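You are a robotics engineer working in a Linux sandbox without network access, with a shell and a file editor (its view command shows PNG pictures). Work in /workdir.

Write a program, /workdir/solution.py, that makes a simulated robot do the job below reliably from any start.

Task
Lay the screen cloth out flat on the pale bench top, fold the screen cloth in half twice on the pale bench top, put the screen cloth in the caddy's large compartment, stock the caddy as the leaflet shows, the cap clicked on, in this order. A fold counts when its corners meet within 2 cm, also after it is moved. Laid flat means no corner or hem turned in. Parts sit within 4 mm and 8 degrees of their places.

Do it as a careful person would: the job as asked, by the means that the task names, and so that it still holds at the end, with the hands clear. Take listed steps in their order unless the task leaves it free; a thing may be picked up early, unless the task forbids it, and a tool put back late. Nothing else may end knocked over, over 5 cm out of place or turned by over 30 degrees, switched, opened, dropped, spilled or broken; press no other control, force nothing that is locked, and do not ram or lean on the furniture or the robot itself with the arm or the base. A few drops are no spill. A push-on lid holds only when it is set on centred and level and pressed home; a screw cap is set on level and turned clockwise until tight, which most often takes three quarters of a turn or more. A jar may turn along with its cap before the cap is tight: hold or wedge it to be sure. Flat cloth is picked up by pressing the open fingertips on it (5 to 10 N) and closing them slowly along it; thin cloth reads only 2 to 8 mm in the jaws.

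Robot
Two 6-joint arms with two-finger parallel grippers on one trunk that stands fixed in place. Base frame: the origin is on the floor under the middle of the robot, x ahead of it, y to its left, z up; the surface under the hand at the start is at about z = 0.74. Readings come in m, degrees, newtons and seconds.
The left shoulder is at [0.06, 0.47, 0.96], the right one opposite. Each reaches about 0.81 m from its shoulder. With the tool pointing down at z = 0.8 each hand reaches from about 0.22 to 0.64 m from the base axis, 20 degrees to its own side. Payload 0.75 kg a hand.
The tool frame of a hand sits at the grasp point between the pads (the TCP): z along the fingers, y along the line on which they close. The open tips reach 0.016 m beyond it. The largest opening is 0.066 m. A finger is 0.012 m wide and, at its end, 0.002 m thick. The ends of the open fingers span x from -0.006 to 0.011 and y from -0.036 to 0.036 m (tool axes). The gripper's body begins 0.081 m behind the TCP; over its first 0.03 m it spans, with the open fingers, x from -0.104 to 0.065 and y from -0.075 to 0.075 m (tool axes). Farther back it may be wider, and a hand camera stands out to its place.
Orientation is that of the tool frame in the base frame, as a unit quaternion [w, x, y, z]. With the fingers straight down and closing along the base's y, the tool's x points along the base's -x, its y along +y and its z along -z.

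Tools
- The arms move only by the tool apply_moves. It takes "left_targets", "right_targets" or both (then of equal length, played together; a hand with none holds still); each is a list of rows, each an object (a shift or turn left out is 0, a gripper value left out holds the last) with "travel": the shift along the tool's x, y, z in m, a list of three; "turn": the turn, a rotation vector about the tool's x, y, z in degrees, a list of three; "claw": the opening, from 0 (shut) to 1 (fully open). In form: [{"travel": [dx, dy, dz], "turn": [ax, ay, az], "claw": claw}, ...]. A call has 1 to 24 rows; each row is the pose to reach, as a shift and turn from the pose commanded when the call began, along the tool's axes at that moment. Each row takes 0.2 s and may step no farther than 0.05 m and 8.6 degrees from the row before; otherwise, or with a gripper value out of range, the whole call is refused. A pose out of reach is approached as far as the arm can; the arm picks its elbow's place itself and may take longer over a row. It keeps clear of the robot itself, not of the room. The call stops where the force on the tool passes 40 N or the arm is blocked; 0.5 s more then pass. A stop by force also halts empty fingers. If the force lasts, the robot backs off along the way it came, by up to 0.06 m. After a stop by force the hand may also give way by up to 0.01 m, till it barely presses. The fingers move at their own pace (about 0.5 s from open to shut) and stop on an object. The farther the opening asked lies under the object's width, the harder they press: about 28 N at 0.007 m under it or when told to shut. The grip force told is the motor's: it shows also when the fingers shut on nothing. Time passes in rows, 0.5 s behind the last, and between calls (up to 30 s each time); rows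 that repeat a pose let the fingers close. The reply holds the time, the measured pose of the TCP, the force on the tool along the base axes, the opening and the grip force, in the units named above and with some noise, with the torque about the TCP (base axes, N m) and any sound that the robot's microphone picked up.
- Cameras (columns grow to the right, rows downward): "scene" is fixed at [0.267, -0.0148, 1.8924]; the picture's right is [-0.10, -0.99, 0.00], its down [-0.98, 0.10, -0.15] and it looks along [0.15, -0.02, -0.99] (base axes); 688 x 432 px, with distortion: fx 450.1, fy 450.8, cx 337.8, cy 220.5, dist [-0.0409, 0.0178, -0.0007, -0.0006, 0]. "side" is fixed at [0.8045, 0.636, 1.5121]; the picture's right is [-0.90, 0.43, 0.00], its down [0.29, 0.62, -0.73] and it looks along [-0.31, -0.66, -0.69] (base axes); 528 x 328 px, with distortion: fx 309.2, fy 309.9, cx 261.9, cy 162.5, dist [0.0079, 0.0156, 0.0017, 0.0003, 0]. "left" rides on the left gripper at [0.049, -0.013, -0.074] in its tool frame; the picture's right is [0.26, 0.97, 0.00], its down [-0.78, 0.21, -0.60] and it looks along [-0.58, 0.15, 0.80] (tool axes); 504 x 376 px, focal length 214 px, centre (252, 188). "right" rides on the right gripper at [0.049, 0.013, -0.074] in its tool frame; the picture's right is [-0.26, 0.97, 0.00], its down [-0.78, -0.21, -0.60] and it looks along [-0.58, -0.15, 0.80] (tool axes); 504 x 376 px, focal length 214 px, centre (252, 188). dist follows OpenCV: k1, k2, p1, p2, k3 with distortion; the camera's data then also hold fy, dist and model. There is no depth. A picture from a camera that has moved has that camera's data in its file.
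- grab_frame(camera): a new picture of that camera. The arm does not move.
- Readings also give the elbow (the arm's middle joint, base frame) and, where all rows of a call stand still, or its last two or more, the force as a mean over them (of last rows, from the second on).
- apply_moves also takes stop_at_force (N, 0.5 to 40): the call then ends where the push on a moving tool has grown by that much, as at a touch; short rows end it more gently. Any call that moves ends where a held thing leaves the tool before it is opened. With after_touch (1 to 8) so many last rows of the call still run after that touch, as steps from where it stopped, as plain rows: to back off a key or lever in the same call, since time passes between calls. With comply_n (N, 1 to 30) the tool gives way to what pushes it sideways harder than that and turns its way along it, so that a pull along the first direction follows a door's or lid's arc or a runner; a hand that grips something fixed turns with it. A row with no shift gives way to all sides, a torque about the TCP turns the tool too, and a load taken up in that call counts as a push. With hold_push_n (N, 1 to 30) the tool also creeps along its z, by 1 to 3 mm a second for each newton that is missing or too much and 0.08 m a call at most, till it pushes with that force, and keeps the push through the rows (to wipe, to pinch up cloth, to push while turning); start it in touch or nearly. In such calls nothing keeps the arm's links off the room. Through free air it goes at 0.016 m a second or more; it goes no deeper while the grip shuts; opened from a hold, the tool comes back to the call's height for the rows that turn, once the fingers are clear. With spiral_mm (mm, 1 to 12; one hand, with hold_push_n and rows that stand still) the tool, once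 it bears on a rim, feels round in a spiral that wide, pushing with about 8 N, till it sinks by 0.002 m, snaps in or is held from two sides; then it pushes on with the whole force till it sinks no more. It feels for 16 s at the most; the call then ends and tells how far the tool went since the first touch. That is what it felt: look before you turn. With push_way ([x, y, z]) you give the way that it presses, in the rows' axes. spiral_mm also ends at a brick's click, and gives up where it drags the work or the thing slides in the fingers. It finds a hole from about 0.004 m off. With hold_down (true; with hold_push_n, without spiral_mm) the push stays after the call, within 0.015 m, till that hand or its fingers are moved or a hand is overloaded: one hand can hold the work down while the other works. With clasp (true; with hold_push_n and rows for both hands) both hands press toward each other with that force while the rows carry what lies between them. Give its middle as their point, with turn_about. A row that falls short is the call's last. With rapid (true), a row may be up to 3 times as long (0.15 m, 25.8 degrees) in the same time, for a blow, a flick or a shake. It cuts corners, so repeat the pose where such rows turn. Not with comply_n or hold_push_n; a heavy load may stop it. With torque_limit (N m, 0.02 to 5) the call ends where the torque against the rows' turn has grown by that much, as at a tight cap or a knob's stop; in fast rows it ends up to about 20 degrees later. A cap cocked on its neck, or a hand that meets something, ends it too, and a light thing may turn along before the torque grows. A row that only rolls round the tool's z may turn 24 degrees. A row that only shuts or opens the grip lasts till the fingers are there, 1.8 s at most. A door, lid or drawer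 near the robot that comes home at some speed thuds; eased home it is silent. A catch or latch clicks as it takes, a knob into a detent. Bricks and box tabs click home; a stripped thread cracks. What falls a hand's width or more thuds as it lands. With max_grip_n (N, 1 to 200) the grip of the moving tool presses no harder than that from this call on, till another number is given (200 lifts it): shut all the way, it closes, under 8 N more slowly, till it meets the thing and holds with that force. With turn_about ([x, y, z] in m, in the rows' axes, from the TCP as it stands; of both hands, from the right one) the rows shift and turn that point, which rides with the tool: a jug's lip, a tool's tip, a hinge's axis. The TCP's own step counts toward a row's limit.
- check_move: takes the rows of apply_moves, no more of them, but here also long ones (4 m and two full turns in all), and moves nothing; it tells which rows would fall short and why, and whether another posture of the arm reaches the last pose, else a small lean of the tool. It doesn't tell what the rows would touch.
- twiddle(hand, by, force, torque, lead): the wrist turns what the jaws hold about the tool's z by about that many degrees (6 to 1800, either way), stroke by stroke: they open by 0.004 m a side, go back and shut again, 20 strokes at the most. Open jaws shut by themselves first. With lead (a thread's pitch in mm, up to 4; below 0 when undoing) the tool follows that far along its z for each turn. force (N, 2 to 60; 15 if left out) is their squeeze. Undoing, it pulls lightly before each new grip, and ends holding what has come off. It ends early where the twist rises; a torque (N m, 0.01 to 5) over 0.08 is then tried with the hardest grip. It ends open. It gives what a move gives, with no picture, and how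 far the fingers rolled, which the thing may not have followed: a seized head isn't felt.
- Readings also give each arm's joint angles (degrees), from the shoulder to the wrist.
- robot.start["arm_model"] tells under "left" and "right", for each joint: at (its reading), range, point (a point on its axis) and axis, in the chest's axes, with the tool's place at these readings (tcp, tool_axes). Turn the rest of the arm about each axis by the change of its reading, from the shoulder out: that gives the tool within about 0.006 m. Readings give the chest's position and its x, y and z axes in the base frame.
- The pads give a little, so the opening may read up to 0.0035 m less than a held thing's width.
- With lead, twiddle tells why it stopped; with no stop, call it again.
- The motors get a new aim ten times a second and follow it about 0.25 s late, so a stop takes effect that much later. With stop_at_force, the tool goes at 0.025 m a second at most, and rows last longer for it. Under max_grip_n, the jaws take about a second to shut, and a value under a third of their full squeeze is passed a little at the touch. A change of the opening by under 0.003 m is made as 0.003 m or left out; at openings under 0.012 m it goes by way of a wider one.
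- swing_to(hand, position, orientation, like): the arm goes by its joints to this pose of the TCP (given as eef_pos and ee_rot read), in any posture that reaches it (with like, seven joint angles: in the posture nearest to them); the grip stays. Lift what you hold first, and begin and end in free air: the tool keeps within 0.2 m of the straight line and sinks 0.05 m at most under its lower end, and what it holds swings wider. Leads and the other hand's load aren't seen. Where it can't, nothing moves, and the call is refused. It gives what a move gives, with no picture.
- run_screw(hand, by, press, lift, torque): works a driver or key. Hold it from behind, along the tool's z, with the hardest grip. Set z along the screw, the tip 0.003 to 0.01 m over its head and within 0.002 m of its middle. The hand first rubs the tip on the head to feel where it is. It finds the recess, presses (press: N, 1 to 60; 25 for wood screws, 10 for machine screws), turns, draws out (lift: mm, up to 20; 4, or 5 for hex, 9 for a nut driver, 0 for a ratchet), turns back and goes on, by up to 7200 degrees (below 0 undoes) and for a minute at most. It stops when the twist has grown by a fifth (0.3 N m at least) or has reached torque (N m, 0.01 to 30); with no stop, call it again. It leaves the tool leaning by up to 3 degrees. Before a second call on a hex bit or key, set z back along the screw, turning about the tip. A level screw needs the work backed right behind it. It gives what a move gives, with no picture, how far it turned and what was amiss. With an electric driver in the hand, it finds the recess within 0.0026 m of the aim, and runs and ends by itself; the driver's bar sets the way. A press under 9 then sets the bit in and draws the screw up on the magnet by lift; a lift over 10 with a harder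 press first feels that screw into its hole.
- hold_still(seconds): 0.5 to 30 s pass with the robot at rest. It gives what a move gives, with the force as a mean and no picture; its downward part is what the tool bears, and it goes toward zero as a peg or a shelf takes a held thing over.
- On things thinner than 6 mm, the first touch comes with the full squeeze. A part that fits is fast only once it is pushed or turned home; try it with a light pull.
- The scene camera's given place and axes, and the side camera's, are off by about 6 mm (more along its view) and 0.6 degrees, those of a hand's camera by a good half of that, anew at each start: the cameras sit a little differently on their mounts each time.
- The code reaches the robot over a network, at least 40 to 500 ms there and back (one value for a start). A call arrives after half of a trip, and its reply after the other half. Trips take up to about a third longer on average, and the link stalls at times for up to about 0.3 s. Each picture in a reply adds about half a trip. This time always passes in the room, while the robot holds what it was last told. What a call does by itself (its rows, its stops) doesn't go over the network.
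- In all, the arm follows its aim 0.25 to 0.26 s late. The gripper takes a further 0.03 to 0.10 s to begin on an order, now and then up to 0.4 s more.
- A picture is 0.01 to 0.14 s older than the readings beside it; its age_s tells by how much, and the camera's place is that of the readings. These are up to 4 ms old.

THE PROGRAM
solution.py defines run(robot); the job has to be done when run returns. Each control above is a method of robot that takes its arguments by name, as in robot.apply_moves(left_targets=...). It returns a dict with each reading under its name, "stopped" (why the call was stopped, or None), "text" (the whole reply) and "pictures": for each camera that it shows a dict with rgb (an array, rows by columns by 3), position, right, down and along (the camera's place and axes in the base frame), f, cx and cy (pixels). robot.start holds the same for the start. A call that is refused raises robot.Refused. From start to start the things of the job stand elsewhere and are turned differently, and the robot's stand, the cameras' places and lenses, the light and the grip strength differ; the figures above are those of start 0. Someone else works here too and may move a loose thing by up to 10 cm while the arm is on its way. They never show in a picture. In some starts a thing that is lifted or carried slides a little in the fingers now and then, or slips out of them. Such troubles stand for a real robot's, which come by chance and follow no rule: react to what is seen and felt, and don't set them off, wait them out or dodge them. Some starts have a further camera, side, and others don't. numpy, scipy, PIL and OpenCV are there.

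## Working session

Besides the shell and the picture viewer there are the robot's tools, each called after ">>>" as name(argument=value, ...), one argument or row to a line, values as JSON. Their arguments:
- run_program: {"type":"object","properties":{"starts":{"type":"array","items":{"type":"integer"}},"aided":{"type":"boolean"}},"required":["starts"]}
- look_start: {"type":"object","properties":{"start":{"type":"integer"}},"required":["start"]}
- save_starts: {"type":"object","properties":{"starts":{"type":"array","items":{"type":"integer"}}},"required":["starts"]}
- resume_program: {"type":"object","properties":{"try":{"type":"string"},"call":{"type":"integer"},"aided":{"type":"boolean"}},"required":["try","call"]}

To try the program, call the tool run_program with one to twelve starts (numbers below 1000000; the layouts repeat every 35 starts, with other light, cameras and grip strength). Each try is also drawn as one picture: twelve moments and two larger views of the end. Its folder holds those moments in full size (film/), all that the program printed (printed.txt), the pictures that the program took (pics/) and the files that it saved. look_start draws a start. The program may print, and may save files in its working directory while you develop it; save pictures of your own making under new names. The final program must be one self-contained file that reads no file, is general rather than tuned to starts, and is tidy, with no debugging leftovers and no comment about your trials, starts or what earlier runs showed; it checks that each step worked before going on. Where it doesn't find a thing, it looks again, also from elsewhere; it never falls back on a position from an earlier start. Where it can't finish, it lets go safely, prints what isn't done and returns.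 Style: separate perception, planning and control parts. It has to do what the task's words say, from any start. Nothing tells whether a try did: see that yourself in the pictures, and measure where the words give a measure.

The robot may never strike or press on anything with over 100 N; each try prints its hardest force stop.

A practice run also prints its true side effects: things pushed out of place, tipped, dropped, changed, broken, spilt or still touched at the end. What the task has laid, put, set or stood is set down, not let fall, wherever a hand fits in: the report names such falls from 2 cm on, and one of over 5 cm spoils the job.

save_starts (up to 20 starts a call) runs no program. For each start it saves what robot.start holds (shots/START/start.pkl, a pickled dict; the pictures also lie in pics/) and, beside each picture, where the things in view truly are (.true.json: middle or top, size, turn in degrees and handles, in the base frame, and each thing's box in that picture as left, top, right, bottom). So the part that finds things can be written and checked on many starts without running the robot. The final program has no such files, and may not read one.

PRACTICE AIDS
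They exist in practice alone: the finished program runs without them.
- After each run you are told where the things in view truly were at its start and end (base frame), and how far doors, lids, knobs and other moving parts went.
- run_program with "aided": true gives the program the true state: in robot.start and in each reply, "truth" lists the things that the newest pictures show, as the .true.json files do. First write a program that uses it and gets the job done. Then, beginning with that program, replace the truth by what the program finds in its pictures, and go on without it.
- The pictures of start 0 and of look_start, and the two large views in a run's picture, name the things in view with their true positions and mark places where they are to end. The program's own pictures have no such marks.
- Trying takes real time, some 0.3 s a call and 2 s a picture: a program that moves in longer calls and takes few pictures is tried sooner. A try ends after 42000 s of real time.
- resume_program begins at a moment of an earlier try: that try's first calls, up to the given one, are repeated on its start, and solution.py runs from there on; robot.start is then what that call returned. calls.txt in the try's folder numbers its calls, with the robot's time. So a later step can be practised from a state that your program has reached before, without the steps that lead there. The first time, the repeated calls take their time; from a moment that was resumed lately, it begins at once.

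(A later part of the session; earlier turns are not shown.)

```bash
cd /workdir; cat src/63_cloth_jobs.py src/64_fold_jobs.py
```

```text
# ======================================================================================
# The job: the cloth
# ======================================================================================

FLAT_RISE, FOLDED_RISE = 0.009, 0.0135        # how far a corner may stand above the bench
PATIENCE = 13000                              # seconds after which the cloth is not spread out again


def hang_up(rig, bench, grips):
    """Lift the cloth by two pinches and pull it taut. Give the bar's key, the hands' twists and the ways to lay it down:
    it has to trail on the side of the hands on which it lay, or else the hem between them would be turned in."""
    paths, key = raising_bar(rig.errors, bench, grips)
    start, twists = bar_between(grips)
    beyond = (bench.cloth.middle - start[:2]) @ direction(start[3] + 90)
    pinch(rig, grips)
    follow(rig, paths)
    key = stretch(rig, key, twists)
    clog('hang')  #D
    return key, twists, TOWARDS if key[4] < 0.33 and beyond > 0 else AWAY


def needed(plan):
    if plan is None:
        raise Mishap("the hands have no way to do that with the cloth")
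    return plan


def stretch_and_lay(rig, bench, grips):
    """Hang the cloth up by two tips and lay it down; give the places where it was let go."""
    key, twists, ways = hang_up(rig, bench, grips)
    hang = 0.26 if abs(key[4] - HEM_GAP) < 0.03 else 0.21 if key[4] > 0.33 else 0.29
    follow(rig, needed(plan_bar_lay(rig.errors, bench, key, twists, Trail(paying_out(hang), sheet_shape(key[4], hang), ways)))[0])
    log('DID shallow', 'towards' if ways is TOWARDS else 'away', 'gap %.0f' % (1000 * key[4]))  #D
    return release(rig, SIDES)


def lay_smoothly(rig, bench, grips, last_held, turn_over):
    """Hang the cloth up by two pinches well inside a hem, and lay it down so that the flap beyond them falls outwards;
    or lay it down the other way, on its face."""
    hidden = np.clip(CLOTH_SIDE * (1 - bench.cloth.share), 0, 0.05)
    held_before = (cdist([grip.place for grip in grips.values()], last_held) < 0.09).any(1).all()
    flap, hang = DEEP_INSET - DEEP_OPENING / 2 + (0.6 if held_before else 0.15) * hidden, CLOTH_SIDE - DEEP_INSET - DEEP_OPENING / 2
    key, twists, ways = hang_up(rig, bench, grips)
    if turn_over:
        trail = Trail(paying_out(hang), sheet_shape(key[4], hang), AWAY if ways is TOWARDS else TOWARDS)
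    else:
        steps = np.subtract(paying_out(hang, flap + 0.017) + [(0, flap + 0.008)], [0.7 * flap, 0])
        trail = Trail([*steps, (0, 0.008)], sheet_shape(key[4], hang + 0.01, flap + 0.05), ways)
    follow(rig, needed(plan_bar_lay(rig.errors, bench, key, twists, trail))[0])
    log('DID', 'Flip' if turn_over else 'deep', 'towards' if ways is TOWARDS else 'away', 'gap %.0f flap %.0f' % (1000 * key[4], 1000 * flap))  #D
    return release(rig, SIDES)


def hang_and_lay(rig, grips, paths):
    pinch(rig, grips)
    follow(rig, paths)
    log('DID strip')  #D
    return release(rig, list(grips))


def pull_out_pleats(rig, bench):
    """Pull the cloth taut along its slack lines. A line that does not give ends in a hem that is turned in."""
    in_vain = []
    for _ in range(6):
        before = bench.cloth
        if before.share < 0.55 or not (pull := plan_pull(rig.errors, bench, in_vain)):
            return
        draw_along(rig, *pull[1:])
        log('DID pull', mm(pull[0]))  #D
        look_at_cloth(rig, bench)
        along = unit(pull[0][1] - pull[0][0])
        if bench.cloth.spread(along) < before.spread(along) + 0.0006:
            in_vain.append(pull[0])


def peek(rig, bench, corner):
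    """How far a corner stands up, and whether with its tip."""
    if not (plan := plan_peek(rig.errors, bench, corner)):
        log('NO PEEK')  #D
        return 0.0, False
    side, yaw, above, below = plan
    rig.fetch(side, above, FULL_OPENING)
    rig.move(side, below)
    seen = corner_rise((bench.scene, view := rig.look(side)), corner, yaw)
    rise_hook(rig, bench, view, corner, yaw, seen)  #D
    rig.move(side, above)
    return seen


def stroke_corner(rig, bench, corner):
    if plan := plan_stroke(rig.errors, bench, corner):
        stroke(rig, *plan)
        log('DID k', mm(corner))  #D
        look_at_cloth(rig, bench)
    return bool(plan)


def stroke_corners(rig, bench):
    """Stroke the corners that stand up or may lie turned over. One that curls under would only be made worse."""
    for way in bench.cloth.full_corners() - bench.cloth.middle:
        for strokes in range(3):
            corner, lack = bench.cloth.corner_towards(way)
            if bench.cloth.share < 0.93 or lack > 0.03:
                break
            rise, pointed = peek(rig, bench, corner)
            stands = rise > FLAT_RISE + 0.0015 * strokes + 0.003 * (not pointed)
            if not (stands or lack > 0.0175 and not strokes) or not stroke_corner(rig, bench, corner):
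                break


def smooth(rig, bench):
    """Mend what can be mended without lifting the cloth."""
    pull_out_pleats(rig, bench)
    slide_clear(rig, bench)
    stroke_corners(rig, bench)


def slide_clear(rig, bench):
    """Draw a cloth that is all but flat off the bench's edge and off the things beside it."""
    for _ in range(2):
        if bench.cloth.share > 0.9 and not lies_clear(bench, 0.002) and (slide := plan_slide(rig.errors, bench)):
            draw_along(rig, *slide[1:])
            log('DID slide')  #D
            look_at_cloth(rig, bench)


def lies_clear(bench, margin=-0.002):
    return room_at(bench, bench.cloth.points).min() > margin


def look_at_cloth(rig, bench):
    """See how the cloth lies. If it is not on the bench it may cling to a hand: open each over the bench and look again."""
    clear_room(rig, bench)
    for side in SIDES:
        if bench.cloth is None:
            rig.fetch(side, over_work_area(rig.arms[side].errors, bench, SAFE_Z + 0.15), rig.arms[side].opening)
            rig.move(side, over_work_area(rig.arms[side].errors, bench, BENCH_Z + 0.07))
            rig.grip({side: FULL_OPENING})
            clear_room(rig, bench)
    if bench.cloth is None:
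        raise Trouble("the cloth cannot be found")
    csnap(bench.scene, bench, 'f%d' % next(SNAPS))  #D


def recover(rig, bench):
    put_down_anyhow(rig, bench)
    look_at_cloth(rig, bench)


@dataclass
class Progress:
    """How the spreading has gone of late."""
    last_held: np.ndarray       # places on the cloth that are not to be taken next
    mishaps: int = 0            # in a row; after four of them one hand tries it alone for a while
    stalls: int = 0             # lays in a row after which the cloth was still doubled
    near_misses: int = 0        # lays in a row after which it was all but flat
    leeway: float = 0.0         # for its corners; it grows when they alone keep falling short

    def note_lay(self, held, cloth):
        self.last_held, self.mishaps = held, 0
        self.stalls = self.stalls + 1 if cloth.share < 0.55 else 0
        self.near_misses = self.near_misses % 2 + (cloth.share > 0.92 and not lies_flat(cloth, self.leeway))
        if lies_flat(cloth, TUCK) and not lies_flat(cloth, self.leeway):
            self.near_misses, self.leeway = 2, min(self.leeway + CURL / 4, CURL)

    def note_mishap(self, arms):
        self.mishaps = self.mishaps % 6 + 1
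        if self.mishaps > 1:
            self.last_held = np.vstack([self.last_held, *(arm.pose.tip[:2] for arm in [arm for arm in arms if arm.misses] or arms)])


def closed_corners(bench):
    """The corners of a folded cloth's outline that are not corners of the cloth itself."""
    if bench.fold_faces is None:
        return np.zeros((0, 2))
    corners, quartered = bench.cloth.points[bench.cloth.corners()], bench.cloth.share < 0.33
    openness = corners @ direction(heading(bench.fold_faces) + (135 if quartered else 180))
    return corners[np.argsort(openness)[:3 if quartered else 2]]


def spread_once(rig, bench, progress):
    """Lift the cloth and lay it down again, in the best way that it offers; give the places where it was let go.
    If it is all but flat and stays so, a corner is tucked under: then it is turned over, so that the corner can be stroked out."""
    held, tries, turn_over = progress.last_held, progress.mishaps, progress.near_misses == 2
    if tries < 4 and (grips := plan_deep_hold(rig.errors, bench, held, tries)):
        held = lay_smoothly(rig, bench, grips, held, turn_over)
        look_at_cloth(rig, bench)
        if not turn_over:
            smooth(rig, bench)
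        return held
    if tries < 4 and (grips := plan_two_hands(rig.errors, bench, held, 0.007 * (max(progress.stalls - 2, 0) % 4) + 0.005 * tries)):
        held = stretch_and_lay(rig, bench, grips)
    elif plan := plan_one_hand(rig.errors, bench, held, tries):
        held = hang_and_lay(rig, *plan)
    elif bench.berth < 0.15:
        bench.berth += 0.06
    else:
        raise Trouble("no hand can get at the cloth")
    look_at_cloth(rig, bench)
    if lies_flat(bench.cloth, TUCK) or bench.cloth.share > 0.88 and bench.cloth.depth(bench.cloth.frame()).min() > -0.011:
        smooth(rig, bench)
    return held


def lay_flat(rig, bench):
    """Work on the cloth till it lies flat where the hands can fold it."""
    progress = Progress(closed_corners(bench))
    if bench.cloth.share > 0.8:
        smooth(rig, bench)
    while rig.reply["t"] < PATIENCE:
        try:
            if lies_flat(bench.cloth, progress.leeway) and lies_clear(bench) and plan_first_fold(rig.errors, bench):
                return
            progress.note_lay(spread_once(rig, bench, progress), bench.cloth)
        except Mishap as mishap:
            log('MISHAP', mishap)  #D
            progress.note_mishap(rig.arms.values())
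            recover(rig, bench)
    raise Trouble("the work on the cloth takes too long")


# ======================================================================================
# The job: folding the cloth and putting it in the caddy
# ======================================================================================

FOLD_LEEWAY = 0.0045              # with more than this in its outline, a fold's corners are likely over 2 cm apart


def fold_once(rig, bench):
    grips, paths, way = needed(plan_first_fold(rig.errors, bench))
    pinch(rig, grips)
    follow(rig, paths)
    slip_out(rig, SIDES)
    bench.fold_faces = direction(way)


def fold_again(rig, bench):
    first, grips, paths, way = needed(plan_second_fold(rig.errors, bench))
    pinch(rig, {"left": first}, RIDGE_LIFT, *((FOUR_LAYERS + 0.0002, BUNCHED) if rig.arms["left"].misses < 2 else ()))
    rig.move("left", grips["left"].above(RIDGE_LIFT), speed=0.06)
    take_ridge(rig, "right", grips["right"])
    film(rig, "both", ["side"])  #D
    follow(rig, paths)
    slip_out(rig, SIDES)
    bench.fold_faces = direction(way)


def draw_by_spine(rig, bench, stations):
    closing, path = needed(plan_spine_draw(rig.errors["right"], bench, stations, rig.arms["right"].misses))
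    scoop(rig, "right", closing)
    follow(rig, {"right": path})
    slip_out(rig, ["right"])
    rig.move("right", rig.arms["right"].goal.shifted(UP * (SAFE_Z - rig.arms["right"].goal.tip[2])))
    bench.fold_faces = direction(bench.caddy.yaw - 90)


def even_out(rig, bench):
    draw_by_spine(rig, bench, UP_TO_CADDY)
    look_at_cloth(rig, bench)
    mid_hook(bench)  #D
    for strokes in range(3):
        if not corners_meet(bench, 0.001) or peek(rig, bench, open_corner(bench))[0] < FOLDED_RISE + 0.001 * strokes:
            return
        if strokes == 2 or not stroke_corner(rig, bench, open_corner(bench)):
            raise Mishap("the top corner stands off the others")


def put_in_caddy(rig, bench):
    draw_by_spine(rig, bench, INTO_CADDY)


def corners_meet(bench, leeway=0.0):
    return lies_folded(bench.cloth, 2, bench.fold_leeway + leeway)


def lies_in_caddy(bench, leeway=0.0):
    return lies_folded(bench.cloth, 2, FOLD_LEEWAY + leeway) and bench.compartment().beside(bench.cloth.points).max() < 0.004


CLOTH_STEPS = [     # what is to be done, how, and what shows that it is done
    ("lay the cloth out flat", lay_flat, lambda bench: lies_flat(bench.cloth, CURL)),
    ("fold it in half", fold_once, lambda bench: lies_folded(bench.cloth, 1)),
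    ("fold it in half again", fold_again, partial(corners_meet, leeway=0.006)),
    ("make its corners meet", even_out, lambda bench: corners_meet(bench) and lies_clear(bench)),
    ("put it in the caddy", put_in_caddy, lies_in_caddy)]


def do_step(rig, bench, index):
    """Do a step on the cloth; give whether it worked. After a mishap it is tried again if the cloth still lies as before."""
    _, step, shows = CLOTH_STEPS[index]
    for _ in range(4):
        try:
            step(rig, bench)
            look_at_cloth(rig, bench)
            log('STEP', CLOTH_STEPS[index][0], shows(bench), mm(bench.cloth.box()), 'lee', lee(bench.cloth))  #D
            return shows(bench)
        except Mishap as mishap:
            log('MISHAP', CLOTH_STEPS[index][0], mishap)  #D
            recover(rig, bench)
            if index and not CLOTH_STEPS[index - 1][2](bench):
                break
    return False


def put_cloth_away(rig, bench, done):
    """Go through the steps on the cloth, noting them in a list. If one fails, the work on the cloth begins anew.
    Only a fold that is surely good is kept at first; after many failures, also one that is likely to be."""
    look_at_cloth(rig, bench)
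    for failures in range(24):
        bench.fold_leeway = FOLD_LEEWAY * np.clip((failures - 4) / 8, 0, 1)
        while do_step(rig, bench, len(done)):
            done.append(CLOTH_STEPS[len(done)][0])
            stage_hook(rig, bench, len(done))  #D
            if len(done) == len(CLOTH_STEPS):
                return
        done.clear()
    raise Trouble("the folds do not come out right")
```

```bash
cd /workdir; cat src/22_cloth_view.py src/51_cloth_skills.py
```

```text
# ======================================================================================
# Perception: the cloth's outline
# ======================================================================================

CLOTH_SIDE = 0.294
CLOTH_Z = BENCH_Z + 0.002
CURL, TUCK = 0.004, 0.02          # the leeway for a corner that curls, and for one that is turned in


def yellowness(view):
    """How much less blue than the bench top each warm pixel is: 0 on the wood, up to 0.6 on the cloth."""
    if "yellow" not in view.cache:
        tint = tints(view)
        warm = (tint[..., 0] > -0.16) & (tint[..., 0] < 0.24) & (tint[..., 2] > -1.3)
        view.cache["yellow"] = (1 - np.exp(-tint[..., 1])) * warm
    return view.cache["yellow"]


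def cloth_mask(view, grid, z=CLOTH_Z):
    """The cloth on a map. Its sheen makes some folds pale, so the border is set by the yellow next to it."""
    yellow = remap(yellowness(view), grid.pixels(view, z))
    pixel = (view.pose.place[2] - z) / view.focal[0] / grid.cell
    rough = yellow > 0.13
    mask = shrink(rough, 2.2 * pixel) | (rough & (yellow > 0.5 * cv2.dilate(yellow, disc(2.5 * pixel))))
    return grow(shrink(mask, 0.002 / grid.cell), 0.002 / grid.cell), yellow


def polygon_area(points):
    x, y = points.T
    return 0.5 * float(x @ np.roll(y, -1) - y @ np.roll(x, -1))


def resampled(ring, step):
    """Evenly spaced points along a closed line."""
    ring = np.vstack([ring, ring[:1]])
    way = np.r_[0, np.cumsum(length(np.diff(ring, axis=0)))]
    marks = np.linspace(0, way[-1], max(int(way[-1] / step), 8), endpoint=False)
    return np.stack([np.interp(marks, way, ring[:, k]) for k in range(2)], -1)


def crossing(*lines):
    """Where the straight lines through two sets of points meet."""
    normals = np.array([np.linalg.svd(points - points.mean(0))[2][1] for points in lines])
    return np.linalg.lstsq(normals, [normal @ points.mean(0) for normal, points in zip(normals, lines)], rcond=None)[0]


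class Outline:
    """The cloth's outline on the bench, anticlockwise."""
    STEP = 0.002

    def __init__(self, points):
        self.points = resampled(points if polygon_area(points) > 0 else points[::-1], self.STEP)
        self.area = polygon_area(self.points)
        self.share = self.area / CLOTH_SIDE ** 2
        moments = cv2.moments(self.points.astype(np.float32) * 1000)
        self.middle = np.array([moments["m10"], moments["m01"]]) / moments["m00"] / 1000

    def along(self, index, way):
        """The point so far along the outline from the point with that index."""
        return self.points[(index + int(round(way / self.STEP))) % len(self.points)]

    def nearest(self, point):
        return int(length(self.points - point[:2]).argmin())

    def depth(self, points):
        """How far inside the outline each point lies; negative outside."""
        ring = (self.points * 1000).astype(np.float32)
        return np.array([cv2.pointPolygonTest(ring, (float(x), float(y)), True)
                         for x, y in np.atleast_2d(points)[:, :2] * 1000]) / 1000

    def angles(self, span):
        """The inner angle at each point, between the points span before and behind it."""
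        index = np.arange(len(self.points))
        back, ahead = self.along(index, -span) - self.points, self.along(index, span) - self.points
        return np.degrees(np.arctan2(ahead[:, 0] * back[:, 1] - ahead[:, 1] * back[:, 0], (back * ahead).sum(1))) % 360

    def tips(self, span=0.03, widest=135):
        """The indices of the outline's sharp points, sharpest first."""
        angles, reach = self.angles(span), int(span / self.STEP)
        around_each = np.min([np.roll(angles, shift) for shift in range(-reach, reach + 1)], axis=0)
        return sorted(np.flatnonzero((angles <= around_each) & (angles < widest)), key=lambda i: angles[i])

    def outward(self, index, span=0.03):
        """The direction in which the outline points at a tip, or faces on an edge."""
        chord = unit(self.points[index] - self.along(index, -span)) + unit(self.along(index, span) - self.points[index])
        return unit([chord[1], -chord[0]])

    def bulge(self, first, second):
        """How far the outline strays from the straight line between two of its points, on the straighter side."""
        low, high = sorted((first, second))
        along = unit(self.points[high] - self.points[low])
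        off = abs((self.points - self.points[low]) @ [-along[1], along[0]])
        return float(min(off[low:high + 1].max(), np.r_[off[high:], off[:low + 1]].max()))

    def corners(self):
        """The indices of the four points that lie farthest into the corners of the smallest box round the outline."""
        angle = cv2.minAreaRect(self.points.astype(np.float32) * 1000)[2]
        return [int((self.points @ direction(angle + 45 + 90 * k)).argmax()) for k in range(4)]

    def box(self):
        """The width and the length of the smallest box round the outline."""
        return np.sort(cv2.minAreaRect(self.points.astype(np.float32) * 1000)[1]) / 1000

    def spread(self, way):
        """How widely the outline is spread in a direction."""
        return float(np.std(self.points @ way))

    def stretch(self, index, first, last):
        """The points from so far to so far along the outline from the point with that index."""
        return self.points[(index + np.arange(int(first / self.STEP), int(last / self.STEP) + 1)) % len(self.points)]

    def full_corner(self, index, near=0.035, far=0.09):
        """Where the straight stretches of outline before and behind a corner would meet."""
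        return crossing(self.stretch(index, -far, -near), self.stretch(index, near, far))

    def frame(self):
        """The corners of the four straight lines through the middles of the sides."""
        corners, count = self.corners(), len(self.points)
        spans = [(after - index) % count * self.STEP for index, after in zip(corners, np.roll(corners, -1))]
        sides = [self.stretch(index, 0.17 * span, 0.83 * span) for index, span in zip(corners, spans)]
        return np.array([crossing(sides[k - 1], sides[k]) for k in range(4)])

    def weave(self):
        """The ends of five lines from side to side, in each of the two directions of the weave."""
        frame, lines = self.frame(), []
        for a, b, c, d in (frame, np.roll(frame, 1, 0)):
            for ends in np.linspace([a, d], [b, c], 11)[1::2]:
                lines.append(ends + self.depth(ends)[:, None] * unit(ends - ends[::-1]))
        return np.reshape(lines, (2, 5, 2, 2))

    def side_facing(self, way):
        """The middle of the side that faces a direction, and the way in from there."""
        frame = self.frame()
        sides = [((frame[k] + frame[k - 1]) / 2, direction(heading(frame[k] - frame[k - 1]) + 90)) for k in range(4)]
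        return min(sides, key=lambda side: side[1] @ way)

    def full_corners(self):
        return np.array([self.full_corner(index) for index in self.corners()])

    def corner_towards(self, way):
        """The corner that lies farthest in a direction, and by how much the cloth falls short of it."""
        corner = max(self.full_corners(), key=lambda corner: corner @ way)
        return corner, -self.depth(corner)[0]

    def sides(self):
        """The lengths of the sides between those corners, and how far the outline strays from each."""
        corners = self.corners()
        pairs = list(zip(corners, corners[1:] + corners[:1]))
        return np.array([(length(self.points[a] - self.points[b]), self.bulge(a, b)) for a, b in pairs]).T


def lies_flat(cloth, leeway=0.0):
    """Whether the outline is that of the whole square, with all its hems out and its corners short by the leeway at most."""
    corners = cloth.full_corners()
    return (cloth.share > 0.93 and length(corners - np.roll(corners, 1, 0)).min() > CLOTH_SIDE - 0.017
            and cloth.depth(corners).min() > -0.0085 - leeway and cloth.sides()[1].max() < 0.012 + leeway)


def lies_folded(cloth, folds, leeway=0.0):
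    """Whether the outline is that of the square folded in half so often; a layer that is out of line widens or skews it."""
    size, corners = np.array([CLOTH_SIDE / 2, CLOTH_SIDE / folds]), cloth.full_corners()
    sides = np.sort(length(corners - np.roll(corners, 1, 0))) - np.repeat(size, 2)
    diagonal = length(corners[:2] - corners[2:]).max() - length(size)
    most = (0.009, 0.0085)[folds - 1] + leeway
    return (-0.014 - leeway < sides.min() and sides.max() < most and -0.004 - leeway < diagonal < most - 0.0005
            and cloth.depth(corners).min() > -most - 0.0025 and abs(cloth.share * 2 ** folds - 1) < 0.076 / folds + 8 * leeway)


def see_cloth(view, floor_at, z=CLOTH_Z):
    """The outline of the largest yellow patch on the bench, or None."""
    grid = Grid(np.array([0.1, -0.75]), np.array([0.9, 0.65]), 0.001)
    mask, yellow = cloth_mask(view, grid, z)
    patches = [patch for patch in blobs(mask, smallest=6000)
               if np.percentile(yellow[patch], 90) > 0.25 and (floor_at(grid.xy[patch]) > 0).mean() > 0.6]
    if not patches:
        return None
    ring = max(cv2.findContours(patches[0].astype(np.uint8), cv2.RETR_EXTERNAL, cv2.CHAIN_APPROX_NONE)[0], key=len)
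    return Outline(grid.place(ring[:, 0, ::-1].astype(float)))


def slant(camera, place, way):
    """How far a camera's line of sight to a place on the cloth runs towards a heading for each metre that it falls."""
    return (place - camera[:2]) @ direction(way) / (camera[2] - CLOTH_Z)


def corner_rise(views, corner, way):
    """How far a corner stands above the bench: the more aslant of two views shows it jutting out farther towards a heading.
    Also whether it stands up with its tip; one that curls under looks blunt."""
    along, across = np.mgrid[-0.04:0.05:0.0005, -0.036:0.036:0.001]
    places = at_height(corner + np.dstack([along, across]) @ rot_z(way)[:2, :2].T, CLOTH_Z)
    cloths = [blobs((sample(yellowness(view), view.project(places)) > 0.15) | (along < -0.035))[0] for view in views]
    edges = np.where(cloths, along, along[0]).max(1)
    juts = edges.max(1)
    slants = [slant(view.pose.place, corner + jut * direction(way), way) for view, jut in zip(views, juts)]
    beside = edges[1].take(edges[1].argmax() + np.array([-16, 16]), mode="clip")
    log('sharp', mm(juts[1] - beside), mm(juts), np.round(slants, 2))  #D
    return 0.003 + (juts[1] - juts[0]) / (slants[1] - slants[0]), beside.max() < juts[1] - 0.011


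# ======================================================================================
# Control: pinching, stretching and laying the cloth
# ======================================================================================

CLOTH_HELD = 0.0009               # shut fingers read less than this when they are empty
FOUR_LAYERS = 0.0024              # and more than this with the twice folded cloth between them
BUNCHED = 0.0062                  # more than this, and the layers do not lie side by side
LET_GO = 0.032                    # at a smaller opening the cloth clings to the fingers


def follow(rig, paths, **options):
    """Follow paths with hands that hold the cloth."""
    stopped = rig.play(paths, **options)["stopped"]
    if stopped or any(rig.arms[side].width < CLOTH_HELD for side in paths):
        raise Mishap(f"the cloth is not in the fingers, or the hand was stopped: {stopped}")


def close_slowly(rig, grips, undo=False):
    """Shut the fingers, or open them again, over rows that all but stand still, so that they move at the rows' pace."""
    rows = max(8, round(max(grip.opening for grip in grips.values()) / 0.0055))
    rig.play({side: [rig.arms[side].goal.shifted(UP * 0.0002 * (row % 2)) for row in range(rows + 3)] for side in grips},
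             {side: np.linspace(grip.opening, 0, rows + 1)[::-1 if undo else 1][1:] for side, grip in grips.items()})


def check_hold(rig, sides, least=CLOTH_HELD):
    log('hold', [rig.arms[side].width for side in sides])  #D
    if any(rig.arms[side].width < least for side in sides):
        raise Mishap("the fingers have not caught the cloth")


def bear_down(rig, sides, depth):
    """Press on the bench by aiming about so far below where it holds the fingertips up; less far where the arm is stiffer."""
    give = {side: np.clip((length((rig.arms[side].goal.tip - SHOULDER[side])[:2]) / 0.58) ** 2, 0.55, 1.15) for side in sides}
    for _ in range(3):
        lacks = {side: depth * give[side] - rig.arms[side].held_up for side in sides}
        if max(lacks.values()) < 0.002:
            return
        if rig.play({side: [rig.arms[side].goal.shifted(-UP * lack * share) for share in (0.4, 0.8, 1, 1)] for side, lack in lacks.items()})["stopped"]:
            break
        log('bear', {s: (mm(a.pose.tip - a.goal.tip), mm(a.pose.tip[2] - BENCH_Z), a.force.round().tolist()) for s, a in rig.arms.items() if s in sides})  #D
    raise Mishap("the fingers do not bear on the bench as they should")


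def lift_off(rig, sides, height=0.035):
    rig.glide({side: rig.arms[side].goal.shifted(UP * (height + rig.arms[side].held_up)) for side in sides}, 0.1)


def come_down(rig, grips, heights=(0.012, 0.007, 0.003, 0.001)):
    """Bring the hands over the places of some pinches, and down till they all but touch."""
    rig.stow(*(side for side in SIDES if side not in grips))
    rig.travel({side: grip.hovering(rig.arms[side].errors) for side, grip in grips.items()}, openings={side: grip.opening for side, grip in grips.items()})
    stopped = rig.glide({side: grip.above(0.018) for side, grip in grips.items()}, 0.2, max_grip_n=200)["stopped"]
    if stopped or any(length(rig.arms[side].pose.tip - rig.arms[side].goal.tip) > 0.012 for side in grips):
        raise Mishap("a hand met something on its way to the cloth")
    rig.play({side: [grip.above(height) for height in heights] for side, grip in grips.items()})


def pinch(rig, grips, lift=0.035, least=CLOTH_HELD, most=FULL_OPENING):
    """Press the open fingertips on the cloth, close them slowly, and lift a little, if they have caught the right amount.
    A hand that has missed the cloth before may have touched it with one finger only: it is rolled a little, each way in turn."""
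    come_down(rig, {side: replace(grip, roll=(0, 2.5, -2.5)[rig.arms[side].misses % 3]) for side, grip in grips.items()})
    bear_down(rig, grips, 0.009 + 0.004 * any(rig.arms[side].misses for side in grips))
    close_slowly(rig, grips)
    log('pinched', {side: (mm(grip.place), round(grip.yaw), grip.tilt, rig.arms[side].width, mm(rig.arms[side].pose.tip - grip.above(0).tip), round(float(rig.arms[side].force[2])), rig.arms[side].misses) for side, grip in grips.items()})  #D
    arms = [rig.arms[side] for side in grips]
    for arm in arms:
        arm.misses = 0 if least <= arm.width <= most else arm.misses + 1
    if any(arm.misses for arm in arms):
        close_slowly(rig, grips, undo=True)
        lift_off(rig, grips)
        raise Mishap("the fingers have not caught the cloth")
    lift_off(rig, grips, lift)
    check_hold(rig, grips)


def take_ridge(rig, side, grip):
    """Close the fingers on the ridge that the other hand has drawn."""
    rig.travel({side: beside_ridge(rig.errors[side], grip)}, openings={side: grip.opening})
    rig.move(side, grip.above(0.06))
    film(rig, "ridge", [side, "side"])  #D
    rig.move(side, grip.above(0.01), speed=0.08)
    close_slowly(rig, {side: grip})
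    if rig.arms[side].width > BUNCHED + 0.001:
        log('REGRIP', rig.arms[side].width)  #D
        close_slowly(rig, {side: grip}, undo=True)
        film(rig, "ridge", [side])  #D
        rig.move(side, grip.above(0.007), speed=0.08)
        close_slowly(rig, {side: grip})
    check_hold(rig, SIDES)


def scoop(rig, side, poses):
    """Take the folded cloth by its spine with a slanted hand, going through these poses as the fingers close."""
    rig.fetch(side, poses[0].shifted(UP * 0.14), SCOOP_WIDTHS[0])
    rig.move(side, poses[0].shifted(UP * 0.017))
    rig.play({side: [poses[0].shifted(UP * height) for height in (0.009, 0.004, 0.001, 0)] + poses + poses[-1:] * 2},
             {side: np.r_[[SCOOP_WIDTHS[0]] * 4, SCOOP_WIDTHS]})
    arm = rig.arms[side]
    arm.misses = arm.misses + 1 if arm.width < FOUR_LAYERS else 0
    film(rig, "scoop", [side, "side"])  #D
    check_hold(rig, [side], FOUR_LAYERS)


def stretch(rig, key, twists):
    """Draw the hands apart till the cloth between them is taut; give the bar's key then."""
    gap = lambda: length(rig.arms["left"].pose.tip - rig.arms["right"].pose.tip)
    while key[4] < 0.42:
        wider = key + [0, 0, 0, 0, 0.014]
        paths = bar_paths(rig.errors, [key, wider], twists)
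        if paths is None:
            break
        follow(rig, paths)
        key = wider
        if key[4] - gap() > 0.006:
            break
    log('taut', mm(gap()), mm(key[4]), [rig.arms[side].width for side in SIDES])  #D
    return np.r_[key[:4], gap() - 0.002]


def draw_along(rig, presses, shifts):
    """Press on the cloth at two places and shift them: apart, to take out the pleats between, or both the same way."""
    come_down(rig, presses)
    bear_down(rig, presses, 0.007)
    goals = {side: rig.arms[side].goal for side in shifts}
    rig.play({side: straight(goal, goal.shifted(np.r_[shifts[side], 0]), count=12) for side, goal in goals.items()})
    log('swept', {s: (a.width, mm(a.goal.tip[:2]), mm(a.pose.tip - a.goal.tip), a.force.round().tolist()) for s, a in rig.arms.items()})  #D
    lift_off(rig, shifts)


def stroke(rig, side, start, poses, openings):
    come_down(rig, {side: start})
    bear_down(rig, [side], 0.007)
    sunk = rig.arms[side].goal.tip - start.above(0).tip
    rig.play({side: [pose.shifted(sunk) for pose in poses]}, {side: openings})
    film(rig, 'stroke', [side])  #D
    lift_off(rig, [side])


def release(rig, sides):
    """Let go of the cloth and lift the hands clear of it; give the places where they were."""
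    places = np.array([rig.arms[side].pose.tip[:2] for side in sides])
    if any(rig.arms[side].opening < LET_GO for side in sides):
        rig.grip({side: LET_GO for side in sides}, rows=2)
    rig.glide({side: rig.arms[side].goal.shifted(UP * 0.05) for side in sides}, speed=0.12)
    return places


def slip_out(rig, sides):
    """Let go with slanted hands: draw the lower fingers out from under the cloth before lifting them."""
    rig.grip({side: LET_GO for side in sides}, rows=2)
    rig.glide({side: slipped_out(rig.arms[side].goal) for side in sides}, speed=0.12)


def put_down_anyhow(rig, bench):
    """After a mishap, lower whatever of the cloth is still held on to the bench and let go."""
    for side in SIDES:
        if not rig.arms[side].in_step:
            rig.resume(side)
    held = [side for side in SIDES if rig.arms[side].opening < 0.01 and rig.arms[side].width > CLOTH_HELD]
    if len(held) == 1 and rig.arms[held[0]].pose.tip[2] > SAFE_Z:
        arm = rig.arms[held[0]]
        rig.stow(*(side for side in SIDES if side not in held))
        rig.travel({arm.side: over_work_area(arm.errors, bench, arm.pose.tip[2])})
        rig.move(arm.side, over_work_area(arm.errors, bench, BENCH_Z + 0.05))
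    elif held:
        rig.glide({side: rig.arms[side].goal.shifted(UP * min(BENCH_Z + 0.05 - rig.arms[side].goal.tip[2], 0)) for side in held})
    rig.grip({side: 0.05 for side in SIDES}, rows=2)
```

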